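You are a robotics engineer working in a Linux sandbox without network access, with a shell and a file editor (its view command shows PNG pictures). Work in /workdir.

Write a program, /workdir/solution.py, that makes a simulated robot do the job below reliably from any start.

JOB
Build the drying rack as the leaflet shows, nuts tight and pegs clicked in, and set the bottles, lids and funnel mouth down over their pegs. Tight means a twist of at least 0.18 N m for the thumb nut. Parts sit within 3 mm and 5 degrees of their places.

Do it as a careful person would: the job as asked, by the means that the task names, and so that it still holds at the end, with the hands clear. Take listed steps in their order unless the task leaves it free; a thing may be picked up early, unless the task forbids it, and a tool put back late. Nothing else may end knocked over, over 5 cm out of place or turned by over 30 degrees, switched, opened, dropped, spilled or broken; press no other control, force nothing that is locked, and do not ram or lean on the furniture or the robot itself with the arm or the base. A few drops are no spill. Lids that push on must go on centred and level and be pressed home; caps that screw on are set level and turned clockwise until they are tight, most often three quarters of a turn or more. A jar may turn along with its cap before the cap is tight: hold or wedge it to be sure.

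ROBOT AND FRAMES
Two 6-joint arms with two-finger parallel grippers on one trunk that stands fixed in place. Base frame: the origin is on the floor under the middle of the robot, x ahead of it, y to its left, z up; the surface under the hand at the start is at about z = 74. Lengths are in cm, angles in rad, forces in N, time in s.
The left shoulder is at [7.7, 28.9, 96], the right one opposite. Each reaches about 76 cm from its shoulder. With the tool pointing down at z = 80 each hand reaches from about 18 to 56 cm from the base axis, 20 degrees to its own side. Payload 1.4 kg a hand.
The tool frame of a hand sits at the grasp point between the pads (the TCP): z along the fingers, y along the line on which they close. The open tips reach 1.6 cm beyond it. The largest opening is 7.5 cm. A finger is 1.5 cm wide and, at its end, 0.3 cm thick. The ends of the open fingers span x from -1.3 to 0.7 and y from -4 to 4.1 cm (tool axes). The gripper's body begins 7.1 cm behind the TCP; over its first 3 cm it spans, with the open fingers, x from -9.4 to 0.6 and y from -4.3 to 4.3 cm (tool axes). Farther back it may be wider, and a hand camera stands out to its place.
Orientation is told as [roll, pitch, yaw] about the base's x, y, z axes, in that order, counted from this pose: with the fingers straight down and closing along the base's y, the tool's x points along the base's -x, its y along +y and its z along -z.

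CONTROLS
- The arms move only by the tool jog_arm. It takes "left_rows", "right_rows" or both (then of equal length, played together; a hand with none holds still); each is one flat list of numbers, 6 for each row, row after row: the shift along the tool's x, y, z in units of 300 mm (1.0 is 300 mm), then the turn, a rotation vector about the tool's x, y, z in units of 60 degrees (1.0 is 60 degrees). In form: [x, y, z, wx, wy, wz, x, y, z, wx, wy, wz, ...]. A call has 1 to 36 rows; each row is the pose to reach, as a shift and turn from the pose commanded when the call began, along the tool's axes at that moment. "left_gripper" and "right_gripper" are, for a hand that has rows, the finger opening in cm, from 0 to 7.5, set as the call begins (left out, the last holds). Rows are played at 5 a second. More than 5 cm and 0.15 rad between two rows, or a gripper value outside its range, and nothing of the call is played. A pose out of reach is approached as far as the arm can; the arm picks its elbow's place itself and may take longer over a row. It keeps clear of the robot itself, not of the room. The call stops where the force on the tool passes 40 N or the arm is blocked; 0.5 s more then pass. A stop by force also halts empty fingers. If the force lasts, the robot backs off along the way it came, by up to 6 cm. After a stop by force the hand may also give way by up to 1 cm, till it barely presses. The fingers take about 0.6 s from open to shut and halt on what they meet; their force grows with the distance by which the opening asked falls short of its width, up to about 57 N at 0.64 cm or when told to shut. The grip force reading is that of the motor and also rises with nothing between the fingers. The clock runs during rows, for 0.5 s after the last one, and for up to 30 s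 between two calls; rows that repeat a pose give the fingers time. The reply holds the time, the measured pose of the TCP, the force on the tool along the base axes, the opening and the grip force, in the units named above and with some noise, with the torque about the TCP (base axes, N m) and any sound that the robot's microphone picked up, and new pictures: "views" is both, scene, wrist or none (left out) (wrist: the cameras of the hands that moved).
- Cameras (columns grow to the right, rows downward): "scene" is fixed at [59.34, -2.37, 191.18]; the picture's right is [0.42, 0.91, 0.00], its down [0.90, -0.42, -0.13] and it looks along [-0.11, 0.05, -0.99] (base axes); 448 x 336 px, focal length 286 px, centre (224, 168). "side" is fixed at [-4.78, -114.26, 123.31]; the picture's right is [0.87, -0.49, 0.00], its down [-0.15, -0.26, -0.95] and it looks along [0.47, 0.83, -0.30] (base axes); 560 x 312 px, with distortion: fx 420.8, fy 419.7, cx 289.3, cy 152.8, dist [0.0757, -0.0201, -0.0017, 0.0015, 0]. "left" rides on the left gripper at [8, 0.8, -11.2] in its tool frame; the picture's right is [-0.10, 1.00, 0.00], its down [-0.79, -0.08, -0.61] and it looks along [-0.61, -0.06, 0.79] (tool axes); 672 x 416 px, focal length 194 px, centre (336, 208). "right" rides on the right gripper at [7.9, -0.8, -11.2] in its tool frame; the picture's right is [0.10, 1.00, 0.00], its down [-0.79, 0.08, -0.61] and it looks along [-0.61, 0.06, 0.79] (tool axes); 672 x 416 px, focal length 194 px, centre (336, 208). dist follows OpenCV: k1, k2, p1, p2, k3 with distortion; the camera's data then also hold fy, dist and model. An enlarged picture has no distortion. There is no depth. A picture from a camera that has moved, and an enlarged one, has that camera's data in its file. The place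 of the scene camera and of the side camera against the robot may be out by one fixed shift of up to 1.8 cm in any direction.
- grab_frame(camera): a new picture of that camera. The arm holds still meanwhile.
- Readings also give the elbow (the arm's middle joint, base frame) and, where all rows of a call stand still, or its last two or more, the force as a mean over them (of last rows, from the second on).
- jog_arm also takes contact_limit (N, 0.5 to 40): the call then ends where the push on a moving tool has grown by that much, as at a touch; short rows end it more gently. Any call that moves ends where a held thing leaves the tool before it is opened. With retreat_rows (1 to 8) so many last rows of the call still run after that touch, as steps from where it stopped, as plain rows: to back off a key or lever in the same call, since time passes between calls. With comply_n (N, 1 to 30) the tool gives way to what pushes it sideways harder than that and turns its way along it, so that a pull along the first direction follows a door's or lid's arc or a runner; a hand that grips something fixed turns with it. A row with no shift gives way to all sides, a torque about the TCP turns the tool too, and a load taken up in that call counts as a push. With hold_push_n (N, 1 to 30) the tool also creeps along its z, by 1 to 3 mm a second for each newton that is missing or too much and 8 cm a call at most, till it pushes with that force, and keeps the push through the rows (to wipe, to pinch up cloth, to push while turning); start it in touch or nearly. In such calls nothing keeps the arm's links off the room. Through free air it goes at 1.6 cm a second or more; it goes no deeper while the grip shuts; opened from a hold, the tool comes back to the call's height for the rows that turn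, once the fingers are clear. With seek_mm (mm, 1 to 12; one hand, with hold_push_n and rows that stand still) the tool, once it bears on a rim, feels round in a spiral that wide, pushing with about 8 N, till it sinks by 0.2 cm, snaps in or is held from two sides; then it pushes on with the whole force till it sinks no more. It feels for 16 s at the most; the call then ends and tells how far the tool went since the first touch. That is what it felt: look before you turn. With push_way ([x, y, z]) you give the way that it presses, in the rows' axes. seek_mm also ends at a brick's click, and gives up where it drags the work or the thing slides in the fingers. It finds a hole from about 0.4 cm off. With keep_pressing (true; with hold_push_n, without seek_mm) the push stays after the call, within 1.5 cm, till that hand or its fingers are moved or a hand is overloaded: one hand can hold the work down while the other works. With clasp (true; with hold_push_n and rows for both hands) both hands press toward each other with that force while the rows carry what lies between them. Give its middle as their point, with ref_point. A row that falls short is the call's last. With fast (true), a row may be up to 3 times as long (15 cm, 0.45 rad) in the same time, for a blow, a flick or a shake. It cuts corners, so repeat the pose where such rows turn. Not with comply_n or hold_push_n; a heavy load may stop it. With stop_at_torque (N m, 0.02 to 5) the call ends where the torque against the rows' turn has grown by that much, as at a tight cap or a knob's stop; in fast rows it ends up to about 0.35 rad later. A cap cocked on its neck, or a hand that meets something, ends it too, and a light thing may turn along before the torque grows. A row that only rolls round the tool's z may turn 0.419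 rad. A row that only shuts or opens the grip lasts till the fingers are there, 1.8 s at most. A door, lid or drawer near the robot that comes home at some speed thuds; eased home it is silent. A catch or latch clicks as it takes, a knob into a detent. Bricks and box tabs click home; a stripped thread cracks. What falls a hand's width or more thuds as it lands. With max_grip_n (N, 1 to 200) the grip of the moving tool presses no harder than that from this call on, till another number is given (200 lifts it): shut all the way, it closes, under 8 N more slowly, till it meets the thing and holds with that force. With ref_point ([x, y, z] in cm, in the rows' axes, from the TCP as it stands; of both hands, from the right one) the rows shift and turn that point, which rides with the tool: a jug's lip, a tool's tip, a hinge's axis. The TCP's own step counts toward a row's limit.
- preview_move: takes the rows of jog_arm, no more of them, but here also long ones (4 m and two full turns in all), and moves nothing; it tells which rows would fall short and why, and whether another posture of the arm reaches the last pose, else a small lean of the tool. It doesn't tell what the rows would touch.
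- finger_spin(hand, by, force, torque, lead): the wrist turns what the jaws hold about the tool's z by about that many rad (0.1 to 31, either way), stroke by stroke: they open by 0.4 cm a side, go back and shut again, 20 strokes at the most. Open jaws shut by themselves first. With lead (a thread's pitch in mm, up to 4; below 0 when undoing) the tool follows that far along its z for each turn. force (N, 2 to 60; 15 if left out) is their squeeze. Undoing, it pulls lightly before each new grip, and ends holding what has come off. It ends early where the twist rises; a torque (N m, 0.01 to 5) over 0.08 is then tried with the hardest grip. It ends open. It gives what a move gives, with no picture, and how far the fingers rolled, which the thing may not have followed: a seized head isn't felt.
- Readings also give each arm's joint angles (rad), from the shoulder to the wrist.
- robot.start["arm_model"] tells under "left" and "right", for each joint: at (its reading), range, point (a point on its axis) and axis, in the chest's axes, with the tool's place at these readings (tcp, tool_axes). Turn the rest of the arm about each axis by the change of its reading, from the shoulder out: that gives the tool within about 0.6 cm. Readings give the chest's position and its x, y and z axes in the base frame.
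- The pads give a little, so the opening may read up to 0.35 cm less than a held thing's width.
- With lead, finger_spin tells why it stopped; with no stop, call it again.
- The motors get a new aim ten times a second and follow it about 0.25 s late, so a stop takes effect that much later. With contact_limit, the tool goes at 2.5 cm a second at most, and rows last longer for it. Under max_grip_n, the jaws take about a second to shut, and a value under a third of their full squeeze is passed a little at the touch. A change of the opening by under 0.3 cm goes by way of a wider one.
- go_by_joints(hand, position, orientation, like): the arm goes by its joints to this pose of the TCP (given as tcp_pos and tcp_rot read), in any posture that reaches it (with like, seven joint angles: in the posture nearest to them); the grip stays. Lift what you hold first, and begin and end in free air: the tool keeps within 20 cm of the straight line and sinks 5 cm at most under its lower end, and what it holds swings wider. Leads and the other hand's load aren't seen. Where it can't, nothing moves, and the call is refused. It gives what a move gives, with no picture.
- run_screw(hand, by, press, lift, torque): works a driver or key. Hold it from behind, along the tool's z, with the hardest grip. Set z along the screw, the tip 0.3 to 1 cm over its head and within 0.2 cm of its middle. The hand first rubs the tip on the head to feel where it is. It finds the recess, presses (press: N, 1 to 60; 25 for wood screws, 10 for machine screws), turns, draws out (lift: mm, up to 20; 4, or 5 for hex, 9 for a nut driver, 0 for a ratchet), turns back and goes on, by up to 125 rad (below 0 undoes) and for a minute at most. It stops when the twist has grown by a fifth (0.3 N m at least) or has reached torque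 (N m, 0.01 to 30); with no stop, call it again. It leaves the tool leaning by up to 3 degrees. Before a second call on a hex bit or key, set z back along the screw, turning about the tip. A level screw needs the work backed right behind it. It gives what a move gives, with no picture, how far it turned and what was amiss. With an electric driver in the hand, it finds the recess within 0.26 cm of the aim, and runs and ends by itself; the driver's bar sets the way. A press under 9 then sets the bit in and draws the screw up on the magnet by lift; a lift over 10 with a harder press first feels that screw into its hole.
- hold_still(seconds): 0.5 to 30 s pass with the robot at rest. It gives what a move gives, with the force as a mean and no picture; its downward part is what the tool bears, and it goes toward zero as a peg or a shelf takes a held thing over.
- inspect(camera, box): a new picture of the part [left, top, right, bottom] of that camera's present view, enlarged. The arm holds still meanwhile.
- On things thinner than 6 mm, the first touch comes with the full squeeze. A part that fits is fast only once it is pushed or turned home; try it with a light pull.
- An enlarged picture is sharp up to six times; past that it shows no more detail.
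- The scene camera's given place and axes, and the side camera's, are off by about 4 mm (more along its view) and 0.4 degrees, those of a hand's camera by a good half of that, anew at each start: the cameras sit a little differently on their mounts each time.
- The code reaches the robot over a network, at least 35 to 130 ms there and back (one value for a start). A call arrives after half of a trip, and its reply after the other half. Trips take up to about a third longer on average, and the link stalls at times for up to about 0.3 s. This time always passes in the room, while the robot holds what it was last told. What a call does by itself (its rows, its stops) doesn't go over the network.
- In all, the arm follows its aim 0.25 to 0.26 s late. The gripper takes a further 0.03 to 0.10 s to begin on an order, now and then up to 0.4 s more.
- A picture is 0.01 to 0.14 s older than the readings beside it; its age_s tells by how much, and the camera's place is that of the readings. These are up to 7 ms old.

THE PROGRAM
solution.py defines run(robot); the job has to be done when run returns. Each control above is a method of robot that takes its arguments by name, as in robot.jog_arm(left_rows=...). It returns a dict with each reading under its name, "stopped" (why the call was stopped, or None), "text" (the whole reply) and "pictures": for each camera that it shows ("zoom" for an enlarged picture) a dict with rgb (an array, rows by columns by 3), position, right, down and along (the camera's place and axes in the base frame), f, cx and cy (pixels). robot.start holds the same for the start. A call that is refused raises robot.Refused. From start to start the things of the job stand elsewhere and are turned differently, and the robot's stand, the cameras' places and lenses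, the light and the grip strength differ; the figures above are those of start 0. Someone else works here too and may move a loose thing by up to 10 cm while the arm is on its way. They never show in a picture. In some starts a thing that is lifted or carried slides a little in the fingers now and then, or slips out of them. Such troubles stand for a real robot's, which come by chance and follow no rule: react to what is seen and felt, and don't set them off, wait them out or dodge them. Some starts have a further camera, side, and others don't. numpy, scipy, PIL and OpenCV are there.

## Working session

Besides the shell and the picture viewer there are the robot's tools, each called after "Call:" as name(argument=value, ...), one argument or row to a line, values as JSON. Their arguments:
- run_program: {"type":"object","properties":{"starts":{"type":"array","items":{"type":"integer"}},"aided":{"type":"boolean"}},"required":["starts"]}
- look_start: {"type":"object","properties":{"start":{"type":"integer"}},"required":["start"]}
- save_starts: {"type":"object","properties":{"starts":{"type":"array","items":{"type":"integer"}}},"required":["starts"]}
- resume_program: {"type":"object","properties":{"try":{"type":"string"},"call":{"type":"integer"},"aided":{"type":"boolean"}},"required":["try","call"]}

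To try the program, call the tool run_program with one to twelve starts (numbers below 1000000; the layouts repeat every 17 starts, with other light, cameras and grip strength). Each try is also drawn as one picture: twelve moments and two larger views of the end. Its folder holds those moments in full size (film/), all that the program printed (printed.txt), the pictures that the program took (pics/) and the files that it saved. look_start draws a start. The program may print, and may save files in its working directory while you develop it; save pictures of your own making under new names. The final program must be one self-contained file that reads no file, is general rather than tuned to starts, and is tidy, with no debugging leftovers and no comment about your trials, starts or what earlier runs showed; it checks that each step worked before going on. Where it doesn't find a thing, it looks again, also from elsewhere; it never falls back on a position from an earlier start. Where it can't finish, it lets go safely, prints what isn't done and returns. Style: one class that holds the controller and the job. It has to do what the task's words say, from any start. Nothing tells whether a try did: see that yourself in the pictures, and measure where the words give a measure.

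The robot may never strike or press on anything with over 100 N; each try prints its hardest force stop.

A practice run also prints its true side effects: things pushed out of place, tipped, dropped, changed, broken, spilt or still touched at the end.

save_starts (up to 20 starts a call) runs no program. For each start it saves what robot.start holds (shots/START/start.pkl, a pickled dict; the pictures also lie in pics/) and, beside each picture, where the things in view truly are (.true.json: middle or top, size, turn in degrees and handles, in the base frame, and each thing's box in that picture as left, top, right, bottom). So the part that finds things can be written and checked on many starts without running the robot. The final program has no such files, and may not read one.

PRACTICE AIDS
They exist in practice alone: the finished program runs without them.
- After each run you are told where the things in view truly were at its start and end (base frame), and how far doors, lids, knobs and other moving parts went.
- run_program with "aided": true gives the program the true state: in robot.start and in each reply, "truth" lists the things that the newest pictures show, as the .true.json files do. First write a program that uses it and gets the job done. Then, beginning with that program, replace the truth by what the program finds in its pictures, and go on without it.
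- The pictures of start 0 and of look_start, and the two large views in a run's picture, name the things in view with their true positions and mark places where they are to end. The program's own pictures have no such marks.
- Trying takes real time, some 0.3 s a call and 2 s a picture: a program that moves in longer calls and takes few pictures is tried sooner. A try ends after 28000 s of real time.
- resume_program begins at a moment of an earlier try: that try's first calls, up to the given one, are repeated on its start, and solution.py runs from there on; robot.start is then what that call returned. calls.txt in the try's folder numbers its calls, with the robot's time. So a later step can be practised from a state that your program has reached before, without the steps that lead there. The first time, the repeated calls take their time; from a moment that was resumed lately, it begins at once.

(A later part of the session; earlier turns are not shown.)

View /tmp/m.png

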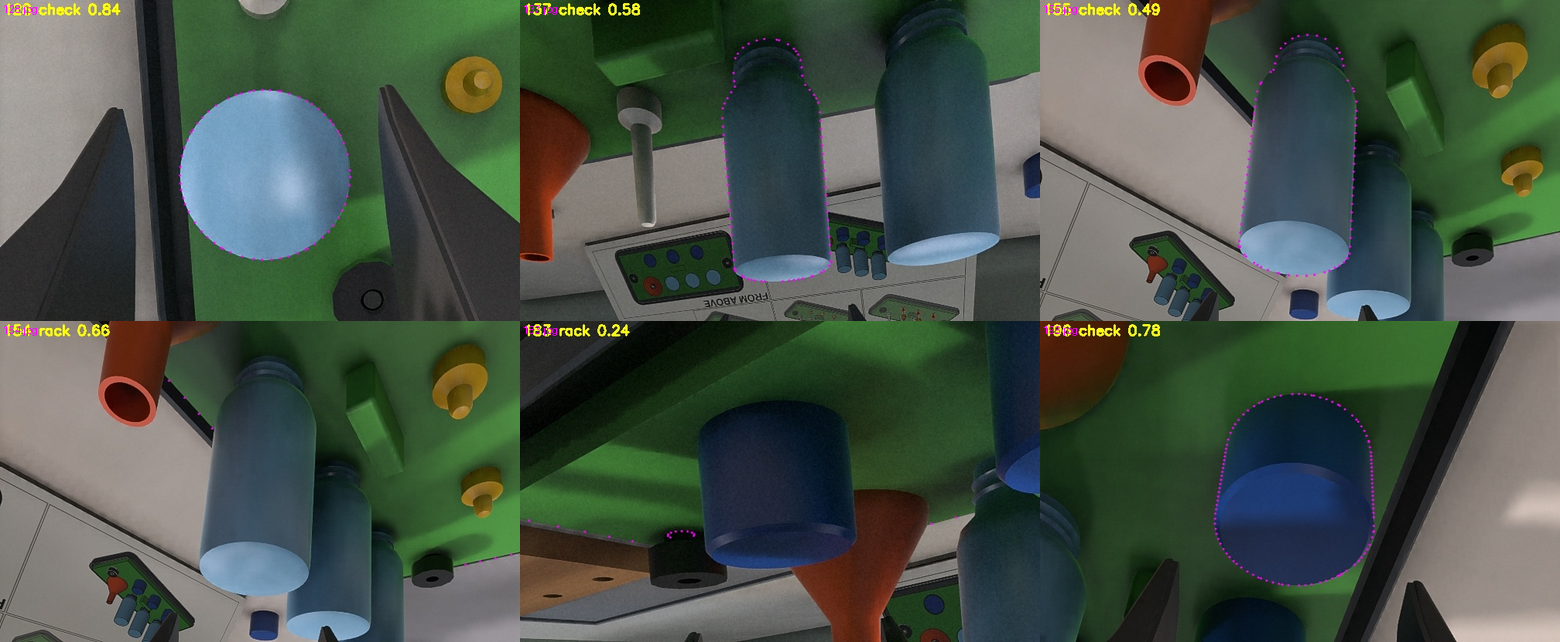

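```bash
cd /workdir && ls runs/051_start61/film | head -30; ls runs/051_start61/pics | tail -5; ls -la runs/051_start61/*.pkl | tail -8; cat dev/off.py; cat src/40_vision.py
```

```text
00_0s.png
01_46s.png
02_139s.png
03_226s.png
04_354s.png
05_542s.png
06_829s.png
07_1033s.png
08_1234s.png
09_1538s.png
10_1904s.png
11_2099s.png
993_zoom.png
997_left.json
997_left.png
998_zoom.json
998_zoom.png
-rw-r--r-- 1 agent agent  2158271 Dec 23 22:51 runs/051_start61/state_stock2.pkl
-rw-r--r-- 1 agent agent  2170252 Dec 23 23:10 runs/051_start61/state_stock3.pkl
-rw-r--r-- 1 agent agent  2170865 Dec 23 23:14 runs/051_start61/state_stock4.pkl
-rw-r--r-- 1 agent agent  2149599 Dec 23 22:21 runs/051_start61/state_survey.pkl
-rw-r--r-- 1 agent agent 17083447 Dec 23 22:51 runs/051_start61/stock2.pkl
-rw-r--r-- 1 agent agent 17347259 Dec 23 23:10 runs/051_start61/stock3.pkl
-rw-r--r-- 1 agent agent 17139790 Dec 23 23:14 runs/051_start61/stock4.pkl
-rw-r--r-- 1 agent agent 17419413 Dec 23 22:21 runs/051_start61/survey.pkl
# offline helpers
import sys,importlib,pickle,time
sys.path.insert(0,'/workdir/dev')
import numpy as np,cv2
from sol import *
import sol,data
np.set_printoptions(precision=2,suppress=True,linewidth=200)
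KIND={'drip pan':'pan','peg deck':'deck','wide-mouth bottle':'bottle','deep lid':'lid','small funnel':'funnel','thumb nut':'nut','long peg':'long peg','short peg':'short peg'}
class Fake:
    Refused=Exception
    def __init__(s,start): s.start=pickle.load(open(f'/workdir/shots/{start%17}/start.pkl','rb'))
def rack(start,run='008'):
    s=DryingRack(Fake(start));truth,d=data.load(start,run);views=[]
    for tag,cam,p,j in d:
        a=s.arms.get(cam)
        if a: a.joints,a.play,a.gap=j
        v=s.keep(p,a);v.tag=tag;v.cam=cam;views.append(v)
    return s,truth,views
def tpose(t):
    k=KIND[t['name']];c=np.array(t['centre'],float)
    if k=='pan': return level(c[0],c[1],74,t['yaw']*DEG)
    if k=='deck': return level(c[0],c[1],c[2]-.4,t['yaw']*DEG)
    if k=='bottle': return along(c+[4.4,0,0],[-1,0,0])
    return level(c[0],c[1],c[2]-SHAPES[k].length/2)
def sig(*a): return np.diag(np.square(np.array(a,float))+1e-8)
def draw(s,view,items,scale=1,crop=None):
    im=view.rgb.copy()
    if scale!=1: im=cv2.resize(im,None,fx=scale,fy=scale,interpolation=cv2.INTER_CUBIC)
    allp=[]
    for th,pose in items:
        P=s.outline(SHAPES[th.kind],pose,view)[0];P=P[~s.covered(view,P,th)]
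        for u in s.project(view,P)[0]:
            allp.append(u*scale);cv2.circle(im,tuple(np.rint((u*scale-.5)*16).astype(int)),12,(255,0,255),-1,cv2.LINE_AA,4)
    if crop and allp:
        c=(np.min(allp,0)+np.max(allp,0))/2;h=max(np.ptp(allp,axis=0).max()/2*1.25,20)
        im=cv2.resize(cv2.getRectSubPix(im,(int(2*h),int(2*h)),tuple(c)),(crop,crop),interpolation=cv2.INTER_AREA)
    return im
def stations(V): return [V[:9]]+[V[i:i+3] for i in range(9,len(V),3)]
def calib(s,V,log=False):
    St=stations(V)
    for k in LANDMARK_HEIGHTS:
        t=s.find_landmark(k,St[0])
        if t: s.things.append(t)
        elif log: print('not found',k)
    for sh,sp in ((1,2.5*DEG),(.3,.4*DEG)):
        S=[]
        for st in St: S+=s.sight_landmarks(st,*((sh,sp) if st[0].arm else (.3,.003)))
        m=s.calibrate(S)
        for v in V: v.eye=s.eye(v)
    return S,m
def cal(st):
    s,truth,V=rack(st);s.scene_error,A,s.things=pickle.load(open(f'/workdir/dev/cal/{st}.pkl','rb'))
    for a,x in zip(s.arms.values(),A): a.offsets,a.base,a.mount=x
    for v in V: v.eye=s.eye(v)
    T={t['name']:t for t in truth};s.fix=s.things[0].pose@invert(tpose(T['drip pan']))
    return s,truth,V
ALL=(0,1,2,3,5,6,8,10,12,13,15,16)
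def dbg(path):
    d=pickle.load(open('/workdir/runs/'+path+'.pkl','rb'));s=DryingRack(Fake(0))
    v=Record(**d['view']);v.rgb=cv2.imdecode(d['rgb'],1);v.arm=d['arm'] and s.arms[d['arm']]
    v.hands=list(zip([FINGER[0],FINGER[0],FINGER[1],FINGER[1],PALM,WRIST]*2,d['hands']))
    s.things=[Record(kind=k,pose=p) for k,p in d['things']];t=Record(kind=d['kind'],pose=d['guess']);s.things.append(t)
    return s,t,v,d
def fixtrays(s):
    for t,k in zip([t for t in s.things if t.kind=='tray'],('deck tray','block tray')): t.kind=k
def state(path):
    s=DryingRack(Fake(0));s.__dict__.update(pickle.load(open('/workdir/runs/'+path,'rb')));fixtrays(s);return s
def survey(run):
    s=state(run+'/state_survey.pkl');s.arms,s.scene_error,s.things,V=pickle.load(open('/workdir/runs/'+run+'/survey.pkl','rb'))
    s.pan=s.things[1];fixtrays(s)
    for v in V: v.rgb=cv2.imdecode(v.rgb,1)
    return s,V
DryingRack.log=lambda s,*a:None
DryingRack.show=lambda s,*a:None
    # ------------------------------------------------------------------ fitting shapes to pictures

    def eye(self, view):
        """The pose of the camera that took a picture: its axes are right, down and along."""
        if view.arm is None:
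            return nudged(view.told, self.scene_error)
        tool = self.footing(view.arm) @ self.forward(view.arm.name, view.joints + view.arm.offsets)
        return tool @ nudged(np.eye(4), view.arm.mount) @ view.arm.camera

    def keep(self, picture, arm=None):
        """A picture, with what is needed to tell later from where it was taken."""
        axes = Rotation.from_matrix(np.c_[picture["right"], picture["down"], picture["along"]]).as_matrix()
        view = Record(arm=arm, told=frame(picture["position"], axes), focal=picture["f"], rgb=picture["rgb"],
                      centre=np.array([picture["cx"], picture["cy"]]), size=np.array(picture["rgb"].shape[1::-1]))
        if arm is not None:
            view.joints = self.true_joints(arm, arm.joints) - arm.offsets
        view.eye = self.eye(view)
        view.hands = [piece for other in self.arms.values() if arm is None or arm is other
                      for piece in self.hand_pieces(invert(view.eye) @ self.tool(other), other.gap)]
        return view

    def look(self, arm=None, points=None, box=None):
        """A new picture from a hand's camera or the scene camera, enlarged round the points or to a box."""
        name = "scene" if arm is None else arm.name
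        lens = self.lenses[name]
        if points is not None:
            if arm is not None:
                lens.joints = self.true_joints(arm, arm.joints) - arm.offsets
            lens.eye = self.eye(lens)
            pixels = np.clip(self.project(lens, points)[0], 0, lens.size)
            half = lens.size / 2 * np.clip((np.ptp(pixels, axis=0) / lens.size).max(), 0.2, 1)
            middle = np.clip((pixels.min(0) + pixels.max(0)) / 2, half, lens.size - half)
            box = np.r_[middle - half, middle + half].round() if half[0] < 0.45 * lens.size[0] else None
        for _ in range(4):
            if box is None:
                picture = self.read(self.robot.grab_frame(camera=name))["pictures"][name]
            else:
                picture = self.read(self.robot.inspect(camera=name, box=[int(edge) for edge in box]))["pictures"]["zoom"]
            view = self.keep(picture, arm)
            if arm is None:
                break
            before, arm.lens_place = arm.lens_place, carry(invert(self.forward(name, arm.joints)), view.told[:3, 3])
            if np.linalg.norm(arm.lens_place - before) < 0.17:  # else the hand still sways
                break
            self.log("unsteady", arm.lens_place - before)
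            self.read(self.robot.hold_still(seconds=0.6))
        return view

    @staticmethod
    def project(view, points):
        """The pixels at which points appear, and their depths."""
        local = (points - view.eye[:3, 3]) @ view.eye[:3, :3]
        return view.focal * local[..., :2] / np.maximum(local[..., 2:], 1e-3) + view.centre, local[..., 2]

    @staticmethod
    def hides(piece, pose, origin, points, margin=0.0, short=0.08):
        """Which sight lines from origin to the points run into a piece more than this short of them."""
        origin, ways = (origin - pose[:3, 3]) @ pose[:3, :3], (points - origin) @ pose[:3, :3]
        way = piece.middle - origin
        hidden = (ways @ way) ** 2 > (way @ way - (piece.radius + 2 * margin) ** 2) * (ways ** 2).sum(1)
        if hidden.any():
            slopes = ways[hidden] @ piece.planes[:, :3].T + 1e-12
            shares = (margin - piece.planes[:, 3] - piece.planes[:, :3] @ origin) / slopes
            enter, leave = np.where(slopes < 0, shares, 0).max(1), np.where(slopes > 0, shares, np.inf).min(1)
            hidden[hidden] = (enter < leave) & ((1 - enter) * np.linalg.norm(ways[hidden], axis=1) > short)
        return hidden

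    @staticmethod
    def hand_pieces(tool, gap):
        """The pieces of a hand with their poses."""
        fingers = [tool @ frame([0, side * gap / 2, 0], np.diag([1, side, 1])) for side in (1, -1)]
        return list(itertools.product(FINGER, fingers)) + [(PALM, tool), (WRIST, tool)]

    def covered(self, view, points, thing=None):
        """Which points are out of a picture, or behind the hand or another known thing."""
        pixels, depths = self.project(view, points)
        hidden = (depths < 2) | (pixels < 4).any(1) | (pixels > view.size - 4).any(1)
        origin, pieces = view.eye[:3, 3], []
        if hidden.all():
            return hidden
        sights = unit(points[~hidden] - origin)
        for other in self.things:
            if other is not thing and other.pose is not None:
                form = SHAPES[other.kind]
                way = other.pose[:3, :3] @ form.middle + other.pose[:3, 3] - origin
                if (sights @ way).max() ** 2 > way @ way - form.bound ** 2:
                    pieces += [(piece, other.pose, 0.0) for piece in form.pieces]
        pieces += [(piece, view.eye @ pose, 0.1 if view.arm else 0.8) for piece, pose in view.hands]
        for piece, pose, margin in pieces:
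            if not hidden.all():
                hidden[~hidden] = self.hides(piece, pose, origin, points[~hidden], margin, 0.45)
        return hidden

    def outline(self, form, pose, view, count=110):
        """Points on the outline of a shape and on its holes, the outward way at each, and its tint."""
        origin = carry(invert(pose), view.eye[:3, 3])
        edges, normals = [], []
        for piece in form.pieces:
            facing = (piece.planes[:, :3] @ origin + piece.planes[:, 3] > 0)[piece.sides]
            rim = facing[:, 0] != facing[:, 1]
            edges.append(piece.edges[rim])
            normals.append(piece.planes[piece.sides[rim], :3].sum(1))
        edges, normals = np.vstack(edges), np.vstack(normals)
        runs = edges[:, 1] - edges[:, 0]
        marks = np.r_[0, np.cumsum(np.linalg.norm(runs, axis=1))]
        share, index = np.modf(np.interp((np.arange(count) + 0.5) / count * marks[-1], marks, np.arange(len(marks))))
        index = index.astype(int)
        points = edges[index, 0] + share[:, None] * runs[index]
        outward = unit(np.cross(runs[index], points - origin))
        outward *= np.sign((outward * normals[index]).sum(1))[:, None]
        free = points[:, 2] > form.crisp_above
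        for piece in form.pieces:
            free &= ~self.hides(piece, np.eye(4), origin, points + 0.03 * outward, short=-np.inf)
        points, outward = points[free], outward[free]
        tints = np.tile(form.tint, (len(points), 1))
        if len(form.holes) and origin[2] > form.holes[0, 2]:
            ring = circle(14 if len(form.holes) > 1 else 24)
            rims = (form.holes[:, None, :3] + form.holes[:, None, 3:] * ring).reshape(-1, 3)
            spokes = np.tile(ring, (len(form.holes), 1))
            inward = unit(np.cross(np.cross(UP, spokes), rims - origin))
            inward *= -np.sign((inward * spokes).sum(1))[:, None]
            free = np.all([~self.hides(piece, np.eye(4), origin, rims + 0.03 * UP) for piece in form.pieces], 0)
            points, outward = np.vstack([points, rims[free]]), np.vstack([outward, inward[free]])
            tints = np.vstack([tints, np.ones((free.sum(), 3))])
        return carry(pose, points), outward @ pose[:3, :3].T, tints

    @staticmethod
    def sample(view, pixels, step):
        """The colours at pixels, blurred to suit this step between them."""
        places = (pixels - 0.5).reshape(len(pixels), -1, 2)
        low = np.clip(places.min((0, 1)) - 2 * step - 2, 0, view.size - 2).astype(int)
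        high = np.clip(places.max((0, 1)) + 2 * step + 3, low + 2, view.size).astype(int)
        patch = cv2.GaussianBlur(view.rgb[low[1]:high[1], low[0]:high[0]].astype(np.float32), (0, 0), 0.6 * step)
        colours = cv2.remap(patch, (places - low).astype(np.float32), None, cv2.INTER_CUBIC, None, cv2.BORDER_REPLICATE)
        return np.maximum(colours, 0).reshape(pixels.shape[:-1] + (3,))

    def probe(self, thing, pose, pivot, view, doubt, slack, lenient):
        """Looks across a thing's outline as far as its pose is in doubt.

        Gives for each point how it moves across with the pivot, and how much each place across looks
        like the thing's edge, both in steps that suit the doubt.
        """
        points, outward, tints = self.outline(SHAPES[thing.kind], pose, view)
        shown = ~self.covered(view, points, thing)
        if shown.sum() < 6:
            return None
        points, outward, tints = points[shown], outward[shown], tints[shown]
        pixels = self.project(view, points)[0]
        tangents = unit(self.project(view, points + 1e-3 * np.cross(outward, unit(points - view.eye[:3, 3])))[0] - pixels)
        moved = self.project(view, points + 1e-3 * outward)[0] - pixels
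        normals = unit(moved - (moved * tangents).sum(1, keepdims=True) * tangents)
        gains = (moved * normals).sum(1, keepdims=True) * 1e3 * outward
        slopes = np.hstack([gains, np.cross(points - pivot[:3, 3], gains)])
        spreads = np.sqrt(((slopes @ doubt) * slopes).sum(1))
        step = max(0.75, np.sort(spreads)[len(spreads) * 4 // 5] / 6, slack * np.linalg.norm(gains, axis=1).mean())
        across, beside = np.arange(-18, 19)[:, None, None] * step, np.array([-1.3, 0, 1.3])[:, None] * step
        spots = pixels[:, None, None] + across * normals[:, None, None] + beside * tangents[:, None, None]
        strips = self.sample(view, spots, step)
        slant, strips = np.linalg.norm(strips[:, 4:-4, 2] - strips[:, 4:-4, 0], axis=2), strips.mean(2)
        contrast = np.linalg.norm(strips[:, 4:-2] - strips[:, 2:-4], axis=2)
        logs = np.log(strips + 12)
        fitting = np.clip(((logs[:, :-6] - logs[:, 6:]) * tints[:, None]).sum(2), 0, 1)
        pale = np.clip(1.6 - 4 * np.ptp(logs[:, :-6], axis=2), 0, 1) * np.clip(strips[:, :-6].mean(2) / 30 - 2, 0, 1)
        fitting = np.maximum(np.where(tints.any(1, keepdims=True), fitting, pale), lenient)
        faint = 14 - lenient * np.clip(9 - 0.06 * strips[:, 4:-4].mean(2), 0, 9)
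        before, middle, after = contrast[:, :-2], contrast[:, 1:-1], contrast[:, 2:]
        crests = (middle > before) & (middle >= after)
        scores = crests * middle ** 2 / (middle ** 2 + faint ** 2 + slant ** 2) * fitting[:, 1:-1]
        places = np.arange(-14, 15) + 0.5 * (after - before) / np.maximum(2 * middle - before - after, 1e-6)
        return Record(slopes=slopes / step, scores=scores, places=np.where(scores > 0, places, 0))

    def locate(self, thing, guess, doubt, views, rounds=4, slack=0.025, lenient=0.0, riders=()):
        """Fits a thing's pose, with what rides on it, to pictures. Doubt is the covariance of the guess, as a step of nudged.

        Gives the pose, what the pictures alone tell of it (an inverse covariance), the share of the
        outline that lies on fitting edges, and the number of outline points in sight.
        """
        pose, prior, search = guess, invert(doubt), doubt
        members = [(thing, np.eye(4))] + [(rider, invert(thing.pose) @ rider.pose) for rider in riders]
        for count in range(rounds):
            probes = list(filter(None, (self.probe(member, pose @ place, pose, view, search, slack, lenient)
                                        for view in views for member, place in members)))
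            if not probes:
                return Record(pose=guess, told=np.zeros((6, 6)), score=0.0, points=0)
            slopes, scores, places = (np.vstack([getattr(probe, name) for probe in probes])
                                      for name in ("slopes", "scores", "places"))
            rows, gone = np.arange(len(scores)), difference(pose, guess)
            step = np.zeros(6)
            if count < rounds - 1:
                smooth = np.pad(cv2.GaussianBlur(scores, (9, 1), 1.3) * 3.2, ((0, 0), (1, 1)))
                few = rows[::1 + len(rows) // 200]
                for narrowing in (1.0, 0.3):
                    steps = step + narrowing * DICE @ np.linalg.cholesky(search).T
                    columns = np.clip(steps @ slopes[few].T + 15.5, 0, 30).astype(int)
                    merit = smooth.take(few * 31 + columns).mean(1)
                    step = steps[np.argmax(merit - 0.012 * (((gone + steps) @ prior) * (gone + steps)).sum(1))]
            for width in (2.0, 1.3, 0.9, 0.9):
                misses = places - (slopes @ step)[:, None]
                likely = scores * np.exp(-0.5 * (misses / width) ** 2)
                best = likely.argmax(1)
                weights = likely[rows, best]
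                told = slopes.T @ (slopes * weights[:, None])
                step = step + np.linalg.solve(told + prior, slopes.T @ (weights * misses[rows, best]) - prior @ (gone + step))
            pose = nudged(pose, step)
            search = invert(told / 150 + invert(search) * 1.5)
        return Record(pose=pose, told=told, score=weights.mean(), points=len(rows))
```

```bash
cd /workdir && cat dev/dbg.py | head -70; cat > dev/truth051.py <<'E'
# deck x,y,yaw ; bottles ; funnel ; lids ; long pegs ; nuts; short pegs
T={
61:((52.8,6.9,-91),[(56.1,16.4),(55.8,10.0),(55.8,3.8),(55.8,-2.5),(49.1,6.9),(49.2,13.9),(48.9,0.0)],[(55.8,-2.5),(56.1,16.1),(55.7,3.5),(56.0,9.9),(53.1,21.0),(52.7,-7.4),(49.0,6.9)]),
62:((38.3,-8.1,-90),[(41.2,-4.9),(41.4,-11.2),(41.4,1.1),(41.4,-17.4),(34.4,-8.2),(34.4,-1.0),(34.4,-15.1)],[(38.3,6.1),(38.3,-22.3),(41.4,-5.0),(41.4,-11.2),(41.3,-17.4),(41.4,1.2),(34.4,-15.1)]),
63:((43.1,1.9,-89),[(46.1,11.3),(46.1,5.0),(46.1,-1.2),(46.3,-7.4),(39.3,8.9),(39.3,-5.0),(39.4,1.8)],[(43.4,-12.4),(43.0,16.0),(46.1,11.3),(46.2,-1.2),(46.3,-7.4),(46.1,5.0),(39.4,-5.2)]),
64:((43.2,-3.0,-90),[(46.4,6.3),(46.3,0.2),(46.3,-6.2),(46.3,-12.3),(39.4,-9.9),(39.4,-3.0),(39.4,4.0)],[(43.3,-17.3),(43.3,11.1),(46.3,0.1),(46.3,-12.3),(46.4,6.3),(39.4,4.0),(39.4,-3.0)]),
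65:((43.1,-3.0,-89),[(46.0,6.4),(46.2,0.1),(46.1,-6.1),(46.4,-12.4),(39.5,-10.2),(39.2,4.0),(39.4,-3.1)],[(43.1,11.1),(43.4,-17.3),(46.1,6.3),(46.3,-12.3),(46.3,-6.1),(39.3,3.9),(39.4,-10.1)]),
66:((43.2,6.8,-90),[(46.2,16.2),(46.2,10.0),(46.2,3.8),(46.3,-2.5),(39.4,13.9),(39.4,-0.1),(39.4,6.8)],[(43.3,-7.5),(43.3,20.9),(46.3,3.7),(46.3,9.9),(46.3,16.1),(46.3,-2.5),(39.4,6.8)]),
67:((42.9,6.6,-90),[(46.0,16.0),(45.8,9.7),(45.9,3.6),(46.0,-2.7),(39.1,13.6),(39.0,-0.5),(39.1,6.5)],[(42.9,20.8),(43.1,-7.6),(46.0,16.0),(46.0,9.7),(46.1,-2.7),(46.1,3.5),(39.1,13.6)]),
68:((53.0,7.2,-90),[(56.1,16.5),(56.0,10.2),(56.0,4.0),(56.2,-2.1),(49.3,14.2),(49.3,0.1),(49.2,7.2)],[(53.1,21.3),(53.1,-7.1),(56.1,-2.1),(56.1,10.2),(56.2,16.4),(56.1,4.0),(49.2,14.2)]),
69:((48.2,-2.9,-89),[(51.2,0.3),(51.4,-6.1),(51.1,6.6),(51.4,-12.2),(44.4,-10.0),(44.4,-2.9),(44.3,4.0)],[(48.5,-17.2),(48.0,11.2),(51.4,-5.9),(51.5,-12.1),(51.1,6.5),(51.2,0.3),(44.5,-10.0)]),
70:((48.6,7.2,-88),[(51.3,16.6),(51.6,10.4),(51.7,4.1),(52.1,-2.1),(44.5,14.0),(44.9,0.2),(44.8,7.0)],[(48.2,21.3),(49.0,-7.1),(51.3,16.6),(51.6,10.4),(51.8,4.2),(52.0,-2.0),(44.8,7.1)]),
71:((52.9,12.0,-91),[(56.2,21.3),(56.1,15.1),(55.9,8.7),(55.9,2.6),(49.2,19.1),(49.3,12.1),(49.0,5.0)],[(52.7,-2.3),(53.3,26.1),(56.1,15.1),(55.8,8.7),(55.9,2.7),(56.2,21.3),(49.3,19.1)]),
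72:((38.4,-2.9,-89),[(41.3,0.1),(41.3,6.7),(41.5,-5.9),(41.5,-12.1),(34.5,4.2),(34.7,-10.0),(34.7,-2.9)],[(38.6,-17.1),(38.3,11.3),(41.4,0.3),(41.3,6.5),(41.6,-12.1),(34.5,4.1),(34.6,-2.9)]),
}
import numpy as np
HOLES=np.array([(3.1,9.3),(3.1,3.1),(3.1,-3.1),(3.1,-9.3),(-3.8,7),(-3.8,0),(-3.8,-7),(0,14.2),(0,-14.2)])
def offsets(st):
    (x,y,yaw),covers,fixed=T[st];c=np.array([x,y]);fixed=np.array(fixed)
    a=np.radians(yaw+90);R=np.array([[np.cos(a),-np.sin(a)],[np.sin(a),np.cos(a)]])
    idx=[np.argmin(np.linalg.norm(HOLES@R.T+c-p,axis=1)) for p in fixed];H=HOLES[idx]
    h,f=H-H.mean(0),fixed-fixed.mean(0);a=np.arctan2((h[:,0]*f[:,1]-h[:,1]*f[:,0]).sum(),(h*f).sum())
    R=np.array([[np.cos(a),-np.sin(a)],[np.sin(a),np.cos(a)]]);c=fixed.mean(0)-R@H.mean(0)
    P=HOLES[:7]@R.T+c;covers=np.array(covers)
    return np.array([covers[np.argmin(np.linalg.norm(covers-p,axis=1))]-p for p in P]),np.abs(H@R.T+c-fixed).max()
if __name__=='__main__':
    np.set_printoptions(precision=2,suppress=True,linewidth=200)
    for st in T:
        o,r=offsets(st);print(st,np.linalg.norm(o,axis=1),round(r,2),o.ravel())
E
python3 dev/truth051.py; sed -n 50,60p src/17_shapes.py
```

```text
import sys,pickle,time,traceback,os
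np.set_printoptions(precision=2,suppress=True,linewidth=200)
class Counting:
    def __init__(s,r): s.r=r;s.n=0;s.cap=2700;s.start=r.start;s.Refused=r.Refused
    def __getattr__(s,k):
        f=getattr(s.r,k)
        def g(**a):
            s.n+=1;r=f(**a)
            if r.get('time_s',0)>s.cap: raise SystemError('dev time cap')
            return r
        return g
class Dev(DryingRack):
    shown=0
    def log(s,*w):
        print(f"[{s.reply.get('time_s',0):.0f}s #{s.robot.n}]",*[round(float(x),3) if isinstance(x,(float,np.floating)) else ' '.join(str(x).split()) for x in w],file=s.out,flush=True)
    def show(s,view,thing,fit,tag):
        s.shown+=1;old=thing.pose
        s.log(f'  ({s.shown})',tag,thing.kind,'score',round(fit.score,2),fit.points,'moved',difference(fit.pose,old)*[1,1,1,57,57,57] if old is not None else '')
        im=view.rgb.copy();P=s.outline(SHAPES[thing.kind],fit.pose,view)[0];P=P[~s.covered(view,P,thing)]
        for u in s.project(view,P)[0]: cv2.circle(im,tuple(np.rint((u-.5)*16).astype(int)),14,(255,0,255),-1,cv2.LINE_AA,4)
        cv2.putText(im,f'{s.shown} {tag} {fit.score:.2f}',(4,18),0,.6,(255,255,0),2)
        os.makedirs('dbg',exist_ok=True);cv2.imwrite(f'dbg/{s.shown:03d}.jpg',im[...,::-1])
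        d=lambda x:{k:v for k,v in vars(x).items() if k not in('arm','rgb','hands')}
        pickle.dump(dict(view=d(view),rgb=cv2.imencode('.png',view.rgb)[1],hands=[p for _,p in view.hands],arm=view.arm and view.arm.name,kind=thing.kind,tag=tag,guess=old,pose=fit.pose,score=fit.score,things=[(t.kind,t.pose) for t in s.things if t is not thing]),open(f'dbg/{s.shown:03d}.pkl','wb'))
    def read(s,reply):
        if 'time_s' in reply: s.reply=reply
        return super().read(reply)
    def save(s,name,views=None):
        if views:
            for v in views: v.rgb=cv2.imencode('.png',v.rgb)[1]
            pickle.dump((s.arms,s.scene_error,s.things,views),open(name+'.pkl','wb'))
        pickle.dump({k:v for k,v in vars(s).items() if k not in('robot','out','reply','grasp_sets')},open(f'state_{name}.pkl','wb'));s.log('SAVED',name,'call',s.robot.n)
def start(robot,state=None):
    robot=Counting(robot)
    if state:
        s=Dev.__new__(Dev);s.__dict__.update(pickle.load(open(state,'rb')));s.robot=robot;s.grasp_sets={};s.reply=robot.start;s.heard='';[s.__dict__.setdefault(k,v) for k,v in dict(empty_places=[],tried=[],shunned=[],done={},rounds=1).items()];[a.__dict__.setdefault('drag',np.zeros(6)) for a in s.arms.values()];s.deck=next(t for t in s.things if t.kind=='deck')
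    else: s=Dev(robot)
    s.out=open('out.txt','w');return s
def steps(s): s.work()
def run(robot):
    s=None
    try: s=begin(robot);steps(s)
    except Exception: traceback.print_exc(file=s.out if s else sys.stdout)
    if s: s.log('END');s.out.close()
def begin(robot): return start(robot)
def resume(robot,*paths):
    # picks the saved state whose joints match the robot's
    def miss(p):
        A=pickle.load(open('/workdir/runs/'+p+'.pkl','rb'))['arms']
        return sum(np.linalg.norm(DryingRack.joint_frames(n,a.joints)[-1][:3,3]-robot.start.get(n+'_tcp_pos',0)) for n,a in A.items())
    return start(robot,'/workdir/runs/'+min(paths,key=miss)+'.pkl')
61 [0.35 0.23 0.16 0.05 0.07 0.08 0.13] 0.18 [ 0.02  0.35 -0.18  0.14 -0.08  0.14  0.02  0.04  0.06  0.03  0.07  0.03 -0.02  0.13]
62 [0.1  0.21 0.03 0.05 0.13 0.13 0.06] 0.06 [ 0.01 -0.1  -0.18  0.1   0.03  0.    0.05  0.   -0.09  0.09 -0.07 -0.11 -0.06 -0.01]
63 [0.1  0.07 0.16 0.04 0.13 0.08 0.23] 0.1 [ 0.01  0.1  -0.07  0.   -0.16  0.   -0.04  0.    0.08  0.1   0.08 -0.   -0.11  0.2 ]
64 [0.06 0.14 0.08 0.05 0.05 0.05 0.13] 0.07 [ 0.05  0.03 -0.04  0.13 -0.04 -0.07 -0.04  0.03 -0.05  0.03 -0.04  0.03 -0.04  0.13]
65 [0.21 0.04 0.2  0.08 0.14 0.03 0.12] 0.08 [-0.17  0.13 -0.03  0.03 -0.2   0.03  0.04 -0.07 -0.09  0.1   0.03 -0.    0.06 -0.1 ]
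66 [0.18 0.18 0.18 0.04 0.13 0.04 0.13] 0.08 [-0.12  0.13 -0.13  0.13 -0.13  0.13 -0.03  0.03 -0.03  0.13 -0.03  0.03 -0.03  0.13]
67 [0.07 0.24 0.2  0.13 0.03 0.1  0.23] 0.07 [-0.    0.07 -0.24 -0.03 -0.19  0.07 -0.13 -0.03 -0.02  0.02 -0.06 -0.08 -0.21 -0.08]
68 [0.09 0.15 0.14 0.1  0.08 0.08 0.08] 0.08 [-0.05  0.07 -0.15 -0.03 -0.14 -0.03  0.07  0.07  0.05  0.06 -0.04  0.06  0.07 -0.04]
69 [0.15 0.07 0.15 0.11 0.03 0.09 0.15] 0.09 [-0.02  0.15 -0.05  0.05  0.03 -0.15 -0.09 -0.05  0.03 -0.01 -0.01  0.09 -0.15 -0.02]
70 [0.1  0.03 0.11 0.15 0.09 0.06 0.18] 0.09 [-0.09  0.03  0.01  0.03 -0.08 -0.07  0.12 -0.08 -0.07 -0.05  0.01 -0.06 -0.11  0.14]
71 [0.09 0.08 0.14 0.06 0.09 0.17 0.06] 0.17 [-0.03  0.08  0.    0.08 -0.07 -0.12  0.05 -0.02 -0.08  0.04  0.16  0.04  0.   -0.06]
72 [0.23 0.23 0.04 0.11 0.11 0.11 0.09] 0.09 [-0.07  0.22 -0.15 -0.18 -0.03  0.02 -0.11  0.02 -0.    0.11  0.11  0.01  0.02 -0.09]


# The deck's frame lies in its top face, with x along it and y toward the row of four holes.
# The pan's frame has the same axes as the seated deck, and lies on the table.
STUD_HOLES = [(x, 0.0, 0.0) for x in (14.2, -14.2)]
LONG_HOLES = [(x, 3.1, 0.0) for x in (-9.3, -3.1, 3.1, 9.3)]
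SHORT_HOLES = [(x, -3.8, 0.0) for x in (-7.0, 0.0, 7.0)]
TAB = np.array([0, -0.5, 0])  # by which the deck is carried
BLOCK_HOLES = [(-2.6, y, 0.0) for y in (7.5, 2.5, -2.5)] + [(2.6, y, 0.0) for y in (7.5, 2.5, -2.5, -7.5)]
LANDMARK_HEIGHTS = {"pan": TABLE, "deck": TABLE + 1.8, "block": TABLE + 1.95}
TRAYS = {"deck": (0, 4.8, 0), "block": (-2.7, 0, 0)}  # the middle of the tray that each lies on, in its frame
```

```bash
cd /workdir && grep -E "pressed|tapped|STEP|miss |STOP" runs/051_start61/out.txt | awk '/STEP 5/{f=1} /STEP 6/{f=0} f' | cut -c1-190; echo; grep -E "pressed|tapped|STEP|miss |STOP" runs/051_start71/out.txt | awk '/STEP 5/{f=1} /STEP 6/{f=0} f' | cut -c1-190; grep -E "move long" runs/051_start{61,71}/out.txt | cut -c1-170; cat src/30_arm.py
```

```text
[1025s #569] STEP 5 long peg
[1062s #585] miss 3.0 [ 0.23 -0.03 -0.13 0.27 0.48 0.05]
[1065s #588] miss 1.5 [-0.1 0.11 -0.12 0.43 0.55 0.07]
[1075s #590] tapped 0.08 [-0.21 0.17 0.67 0.32 0.27 0.03]
[1076s #591] pressed 7 0 [-0.06 0.08 0.66 0.15 -0.04 -0.05] [ 0.04 -0.05 -0. ] [-2.1 0.4 7.3] 
[1077s #592] pressed 10 0 [ 0.06 0.01 0.52 0.06 -0.23 -0.06] [ 0.07 -0.09 -0. ] [-2.1 0.1 8.9] 
[1078s #593] pressed 13 0 [ 0.29 -0.11 0.32 -0.34 -1.03 -0.14] [ 0.04 -0.09 -0. ] [-1. 1. 10.5] 
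[1080s #594] STOP stopped in row 3 (left hand): the arm was blocked; the commanded pose is now the measured one | ['stops so far: 1', 'stopped in row 3 (left hand): the arm was blocked; the 
[1080s #594] pressed 15 0 [ 0.37 -0.13 -0.04 -0.61 -1.46 0.02] [-0.1 -0.04 -0. ] [-1.1 0.5 1.5] heard: snap
[1082s #595] STOP stopped in row 5 (left hand): the arm was blocked; the commanded pose is now the measured one | ['stops so far: 2', 'stopped in row 5 (left hand): the arm was blocked; the 
[1082s #595] pressed 15 -0.4 [ 0.35 -0.16 -0.1 -1.02 -2.15 -0.11] [-0.29 0.03 0. ] [-0.1 0.1 1.5] heard: snap

[1018s #554] STEP 5 long peg
[1050s #571] miss 3.0 [-0.22 -0.21 0.07 -0.27 1.06 0.25]
[1053s #574] miss 1.5 [ 0.2 -0.04 -0.04 0.74 -0.36 -0.21]
[1062s #576] tapped 0.08 [-0.13 0.15 0.58 -0.02 -0.09 0.23]
[1064s #577] pressed 7 0 [ 0.01 0.19 0.62 0.24 -0.43 0.23] [ 0.01 -0.11 -0. ] [0.3 0.6 5.1] 
[1065s #578] pressed 10 0 [ 0.04 0.18 0.48 0.38 -0.6 0.12] [ 0.01 -0.21 -0. ] [1.1 1.5 8.6] 
[1066s #579] pressed 13 0 [ 0.07 0.17 0.39 0.4 -0.75 0.13] [-0.01 -0.3 -0. ] [-0.5 0.2 10.8] 
[1067s #580] pressed 15 0 [ 0.09 0.19 0.04 0.68 -0.97 0.3 ] [-0.05 -0.38 -0. ] [ 0.1 0.3 12.7] heard: snap
[1068s #581] pressed 15 -0.4 [ 0.08 0.18 0.01 0.76 -0.95 0.32] [-0.09 -0.48 -0. ] [ 0.2 0.4 12.4] heard: snap
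runs/051_start61/out.txt:[915s #508] move long peg left 0.4 final [38.12 3.96 74.2 ] [[ 0.38 0. -0.92] [-0.31 0. 4.49]]
runs/051_start61/out.txt:[935s #518] move long peg left 0.0 final [38.2 3.94 77.3 ] [[ 0.38 0. -0.92] [-0.39 -0.03 4.39]]
runs/051_start61/out.txt:[962s #534] move long peg right 0.6 final [ 69.93 -16.36 74.23] [[ 0.71 0. -0.71] [-0.32 0. 4.36]]
runs/051_start61/out.txt:[992s #551] move long peg right 0.1 final [ 69.88 -16.19 77.5 ] [[ 0.7 -0. -0.71] [-0.33 0.01 4.27]]
runs/051_start61/out.txt:[1025s #569] move long peg left 0.7 final [ 30.06 -33.58 74.07] [[ 0.82 0. -0.57] [-0.31 0. 4.31]]
runs/051_start61/out.txt:[1053s #581] move long peg left 0.2 final [ 29.93 -33.31 76.93] [[ 0.81 0. -0.58] [-0.26 -0.02 4.17]]
runs/051_start61/out.txt:[1089s #600] move long peg right 7.4 [[-0.7 0.7 -0.11] [39.12 -5.37 75.16]] [ 58.87 -25.92 76.18] [[ 0.87 0. 0.5 ] [-1.23 0. 0.87]]
runs/051_start61/out.txt:[1118s #615] move long peg right 8.4 [[-0.7 0.7 -0.11] [39.12 -5.37 75.16]] [ 58.68 -25.84 79.52] [[ 0.76 -0.01 0.65] [-0.63 0.02 0.82]]
runs/051_start61/out.txt:[1138s #623] move long peg right 2.1 final [39.12 -5.37 75.16] [[ 0.87 0. -0.5 ] [-1.28 0. 3.92]]
runs/051_start61/out.txt:[1153s #634] move long peg right 0.2 final [38.68 -5.85 78.66] [[ 0.86 -0. -0.51] [-1.31 0.02 3.95]]
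runs/051_start71/out.txt:[925s #502] move long peg left 0.4 final [39.93 -1.17 74.17] [[ 0.26 0. -0.97] [-0.29 0. 4.53]]
runs/051_start71/out.txt:[947s #512] move long peg left 0.0 final [39.8 -1.16 77.24] [[ 0.27 -0. -0.96] [-0.34 -0. 4.42]]
runs/051_start71/out.txt:[974s #528] move long peg left 0.4 final [33.91 5.24 74.21] [[ 0.38 0. -0.92] [-0.31 0. 4.49]]
runs/051_start71/out.txt:[992s #538] move long peg left 0.0 final [34.23 5.45 77.39] [[ 0.39 -0. -0.92] [-0.12 -0. 4.39]]
runs/051_start71/out.txt:[1018s #554] move long peg right 0.6 final [ 56.71 -35.02 74.06] [[ 0.71 0. -0.71] [-0.32 0. 4.36]]
runs/051_start71/out.txt:[1041s #567] move long peg right 0.1 final [ 56.45 -34.99 77.66] [[ 0.71 -0. -0.71] [-0.34 0.04 4.41]]
runs/051_start71/out.txt:[1075s #585] move long peg right 0.7 final [68.31 -2.24 74.27] [[ 0.79 0. -0.62] [-0.31 0. 4.33]]
runs/051_start71/out.txt:[1092s #597] move long peg right 0.2 final [68.09 -2.29 77.42] [[ 0.79 -0.01 -0.61] [-0.09 0.06 4.38]]
    # ------------------------------------------------------------------ kinematics

    @staticmethod
    def joint_frames(hand, joints):
        """The frames of the six joints and, last, of the tool. Works on stacks of postures."""
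        joints = np.asarray(joints, float)
        pose, frames = frame([6, 30 * SIDE[hand], 96]), []
        for index, axis in enumerate(JOINT_AXES):
            link = frame(np.broadcast_to(LINKS[index], joints.shape[:-1] + (3,)))
            a, b = (axis + 1) % 3, (axis + 2) % 3
            link[..., a, a] = link[..., b, b] = np.cos(joints[..., index])
            link[..., b, a] = np.sin(joints[..., index])
            link[..., a, b] = -link[..., b, a]
            pose = pose @ link
            frames.append(pose)
        return frames + [pose @ FLANGE]

    def forward(self, hand, joints):
        return self.joint_frames(hand, joints)[-1]

    @staticmethod
    def inverse(hand, tool):
        """The joint angles that give tool poses, and how far these keep from the joints' ends."""
        wrist = (tool @ invert(FLANGE))[..., :3, 3] - [6, 30 * SIDE[hand], 96]
        yaw = np.arctan2(wrist[..., 1], wrist[..., 0])
        cos, sin = np.cos(yaw), np.sin(yaw)
        x, y, z = (tool[..., :3, index] for index in range(3))
        swing = np.arcsin(np.clip(cos * z[..., 1] - sin * z[..., 0], -1, 1))
        pitch = np.arctan2(-z[..., 2], cos * z[..., 0] + sin * z[..., 1])
        normal = np.stack([np.sin(pitch) * cos, np.sin(pitch) * sin, np.cos(pitch)], -1)
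        roll = np.arctan2((y * normal).sum(-1), -(x * normal).sum(-1))
        out = np.hypot(wrist[..., 0], wrist[..., 1]) - LINKS[1, 0] - LINKS[4, 0] * np.cos(pitch)
        high = wrist[..., 2] + LINKS[4, 0] * np.sin(pitch)
        upper, lower = np.linalg.norm(LINKS[2:4], axis=1)
        bend = np.arccos(np.clip((out ** 2 + high ** 2 - upper ** 2 - lower ** 2) / (2 * upper * lower), -1, 1))
        shoulder = np.arctan2(out, high) - np.arctan2(lower * np.sin(bend), upper + lower * np.cos(bend))
        elbow = bend - np.arctan2(LINKS[3, 0], LINKS[3, 2])
        joints = np.stack([yaw, shoulder, elbow, pitch - shoulder - elbow, swing, roll], -1)
        return joints, np.minimum(joints - JOINT_LOW, JOINT_HIGH - joints).min(-1)

    def jacobian(self, hand, joints, point):
        """Shift (cm) of a point given in the tool's frame, and the tool's turn, per rad of each joint."""
        frames = self.joint_frames(hand, joints)
        axes = np.array([frames[index][:3, axis] for index, axis in enumerate(JOINT_AXES)])
        levers = carry(frames[6], point) - np.array([pose[:3, 3] for pose in frames[:6]])
        return np.hstack([np.cross(axes, levers), axes]).T

    def loads(self, hand, joints):
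        """The torque of the arm's own weight on each joint."""
        frames = self.joint_frames(hand, joints)
        origins = [pose[..., :3, 3] for pose in frames]
        middles = [(origins[index] + origins[index + 1]) / 2 for index in range(5)]
        middles.append(carry(frames[5], [7, 0, 0]))
        torques = []
        for index, axis in enumerate(JOINT_AXES):
            moment = sum(LINK_MASSES[k] * (middles[k] - origins[index]) for k in range(index, 6))
            torques.append((np.cross(moment, -0.0981 * UP) * frames[index][..., :3, axis]).sum(-1))
        return np.stack(torques, -1)

    def true_joints(self, arm, joints):
        return joints + arm.offsets + FLEX * self.loads(arm.name, joints) + np.eye(6)[0] * arm.play

    @staticmethod
    def footing(arm):
        """What takes an arm from where it is told to stand to where it truly stands."""
        foot = frame([6, 30 * SIDE[arm.name], 96])
        return nudged(foot, arm.base + BASE_TILT) @ invert(foot)

    def tool(self, arm, joints=None):
        """Where the tool truly is, now or at these joint readings."""
        return self.footing(arm) @ self.forward(arm.name, self.true_joints(arm, arm.joints if joints is None else joints))

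    def joints_for(self, arm, tool):
        """The joint readings at which the tool truly has these poses, and their room to the ends."""
        joints, room = self.inverse(arm.name, invert(self.footing(arm)) @ tool)
        joints = joints - arm.offsets - FLEX * self.loads(arm.name, joints)
        return joints, np.minimum(room + 0.05, np.minimum(joints - JOINT_LOW, JOINT_HIGH - joints).min(-1))

    # ------------------------------------------------------------------ motion

    @staticmethod
    def note_joints(arm, joints):
        arm.play = np.clip(arm.play - (joints[0] - arm.joints[0]), -YAW_PLAY, YAW_PLAY)
        arm.joints = joints

    def read(self, reply):
        """Takes in the readings of a reply."""
        self.heard += "".join(line for line in reply["text"].lower().splitlines() if "heard" in line)
        for name, arm in self.arms.items():
            if name + "_tcp_pos" in reply:
                rotation = Rotation.from_euler("xyz", reply[name + "_tcp_rot"]).as_matrix() @ FINGERS_DOWN
                self.note_joints(arm, self.inverse(name, frame(reply[name + "_tcp_pos"], rotation))[0])
                arm.gap, arm.angles = reply[name + "_finger_gap"], reply[name + "_joint angles"]
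                arm.force = np.array(reply[name + "_ft_force"])
                arm.moment = np.array(reply[name + "_moment"])
        return reply

    def play(self, arm, commands, grip=None, **options):
        """Sends joint commands, one a row, as rows of jog_arm. Tells whether all of them ran."""
        commands = np.clip(np.atleast_2d(commands), JOINT_LOW, JOINT_HIGH)
        poses = self.forward(arm.name, np.vstack([arm.command, commands]))
        steps = difference(poses[1:], poses[:-1])
        pieces = np.ceil(np.maximum(np.linalg.norm(steps[:, :3], axis=1) / 4.8,
                                    np.linalg.norm(steps[:, 3:], axis=1) / 0.144) + 1e-6).astype(int)
        commands = np.vstack([np.linspace(a, b, count + 1)[1:] for a, b, count
                              in zip(np.vstack([arm.command, commands]), commands, pieces)])
        if grip is not None:
            options[arm.name + "_gripper"] = float(np.clip(grip, 0, 7.5))
        while len(commands):
            poses = invert(self.forward(arm.name, arm.command)) @ self.forward(arm.name, commands[:36])
            rows = difference(poses, np.eye(4))
            far = np.flatnonzero(np.linalg.norm(rows[:, 3:], axis=1) > 2.7)
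            rows = rows[:far[0]] if len(far) else rows
            options[arm.name + "_rows"] = (rows / np.repeat([30, 60 * DEG], 3)).ravel().tolist()
            reply = self.read(self.robot.jog_arm(**options))
            arm.command, commands = commands[len(rows) - 1], commands[len(rows):]
            if reply["stopped"] or "out of reach" in reply["text"]:
                self.log("STOP", reply["stopped"], "|", [line for line in reply["text"].splitlines() if "reach" in line or "stop" in line])
                arm.command, arm.lean, arm.adrift = arm.joints.copy(), np.zeros(6), True
                if "stop_at_torque" in options:
                    return False
                raise Mishap(reply["stopped"] or "a pose was out of reach")
        return True

    def bands(self, arm, joints):
        """By how much friction makes each joint trail its command."""
        return DEAD_BAND + LOAD_BAND * np.abs(self.loads(arm.name, joints)) + arm.drag

    def follow(self, arm, path, speed=20.0, grip=None, rest=0, push=None, **options):
        """Moves through postures, easing in and out, with the command led ahead of the friction.

        Where it rests at the end, it learns from its miss what the robot holds as commanded, and the friction.
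        Push is a point on the tool and the downward forces there at the start and the end, in N.
        """
        path = np.vstack([arm.joints, path])
        dense = np.vstack([path[:1]] + [np.linspace(a, b, 7)[1:] for a, b in zip(path, path[1:])])
        poses = self.forward(arm.name, dense)
        steps = difference(poses[1:], poses[:-1])
        lengths = np.maximum(np.linalg.norm(steps[:, :3], axis=1), 26 * np.abs(np.diff(dense[:, :3], axis=0)).max(1))
        clock = np.r_[0, np.cumsum(1e-6 + np.maximum(lengths / speed, np.linalg.norm(steps[:, 3:], axis=1) / 0.68))]
        ramp = min(0.5, clock[-1])
        times = np.linspace(0, clock[-1] + ramp, int(np.ceil((clock[-1] + ramp) * 5)) + 1)[1:]
        done = (times ** 2 - np.maximum(times - ramp, 0) ** 2 - np.maximum(times - clock[-1], 0) ** 2) / (2 * ramp)
        wanted = np.stack([np.interp(done, clock, dense[:, index]) for index in range(6)], 1)
        commands, turning_point, lean = [], arm.joints.copy(), arm.lean.copy()
        for joints, band in zip(wanted, self.bands(arm, wanted)):
            moved = np.abs(joints - turning_point) > 0.035 * DEG
            lean = np.where(moved, np.sign(joints - turning_point), lean)
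            turning_point = np.where(moved, joints, turning_point)
            commands.append(joints + lean * band)
        commands = np.array(commands + commands[-1:] * rest)
        if push is not None:
            forces = np.interp(np.arange(1, len(commands) + 1), [0, max(1, len(commands) - 1)], push[1:])
            for command, force in zip(commands, forces):
                command += force * self.torques(arm, command, push[0]) / STIFFNESS
        if not self.play(arm, commands, grip, **options):
            return False
        arm.lean = lean
        if push is None and rest:
            miss = np.clip(wanted[-1] - arm.joints, -0.7 * DEG, 0.7 * DEG) * (np.abs(path[-1] - path[0]) > 0.5 * DEG)
            self.log("~", arm.name, speed, rest, np.degrees([wanted[-1] - arm.joints, path[-1] - path[0], 0 * arm.drag, arm.drag, wanted[-1]]).ravel(), lean)
            arm.command, arm.drag = arm.command - 0.22 * miss, arm.drag + 0.08 * miss * lean
        return True

    def line(self, arm, goal, start=None):
        """The postures on a straight way of the tool."""
        start = self.tool(arm) if start is None else start
        step = difference(goal, start)
        count = 1 + int(np.linalg.norm(step[:3]) / 1.5 + np.linalg.norm(step[3:]) / 0.15)
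        path = self.joints_for(arm, nudged(start, np.arange(1, count + 1)[:, None] / count * step))[0]
        shift = path[-1, 0] - arm.joints[0] - arm.play
        path[:, 0] -= -np.sign(shift) * YAW_PLAY if abs(shift) > 0.035 * DEG else arm.play
        return path

    def slide(self, arm, goal, speed=8.0, **options):
        return self.follow(arm, self.line(arm, goal), speed, **options)

    def settle(self, arm, goal, within=0.08):
        """Goes straight to a goal in free air. The wrist, which sticks least, then trims the place of what the hand holds."""
        path, point = self.line(arm, goal), np.zeros(3) if arm.held is None else arm.held.grip[:3, 3]
        self.follow(arm, path, 6.0, rest=1)
        for _ in range(3):
            miss = carry(goal - self.tool(arm), point) * [1, 1, 0.5]
            self.log("trim", miss)
            if np.linalg.norm(miss[:2]) < within:
                break
            slopes, step = self.jacobian(arm.name, arm.joints, point)[:3, 3:5] * [[1], [1], [0.5]], np.zeros(6)
            step[3:5] = np.clip(np.linalg.lstsq(slopes, miss, rcond=None)[0], -1.2 * DEG, 1.2 * DEG)
            arm.lean = np.sign(step) * (np.abs(step) > 0.1 * DEG)
            path[-1, 3:5] = (arm.joints + step + 0.8 * arm.lean * self.bands(arm, arm.joints))[3:5]
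            self.play(arm, [path[-1]] * 2)

    def torques(self, arm, joints, point):
        """The joints' torques with which a point on the tool presses down with 1 N."""
        return -self.jacobian(arm.name, joints, point)[2] / 100

    def fingers(self, arm, gap, squeeze=200):
        self.play(arm, [arm.command] * 2, gap, max_grip_n=squeeze)

    def anchor(self, arm):
        """Makes the pose that the robot holds as commanded known again. Only in free air."""
        tool = self.forward(arm.name, arm.joints)
        angles = Rotation.from_matrix(tool[:3, :3] @ FINGERS_DOWN).as_euler("xyz")
        command = arm.joints.copy()
        try:
            self.read(self.robot.go_by_joints(hand=arm.name, position=tool[:3, 3].tolist(), orientation=angles.tolist(),
                                              like=arm.angles))
        except self.robot.Refused:
            return
        arm.command, arm.lean, arm.adrift = command, np.zeros(6), False
```

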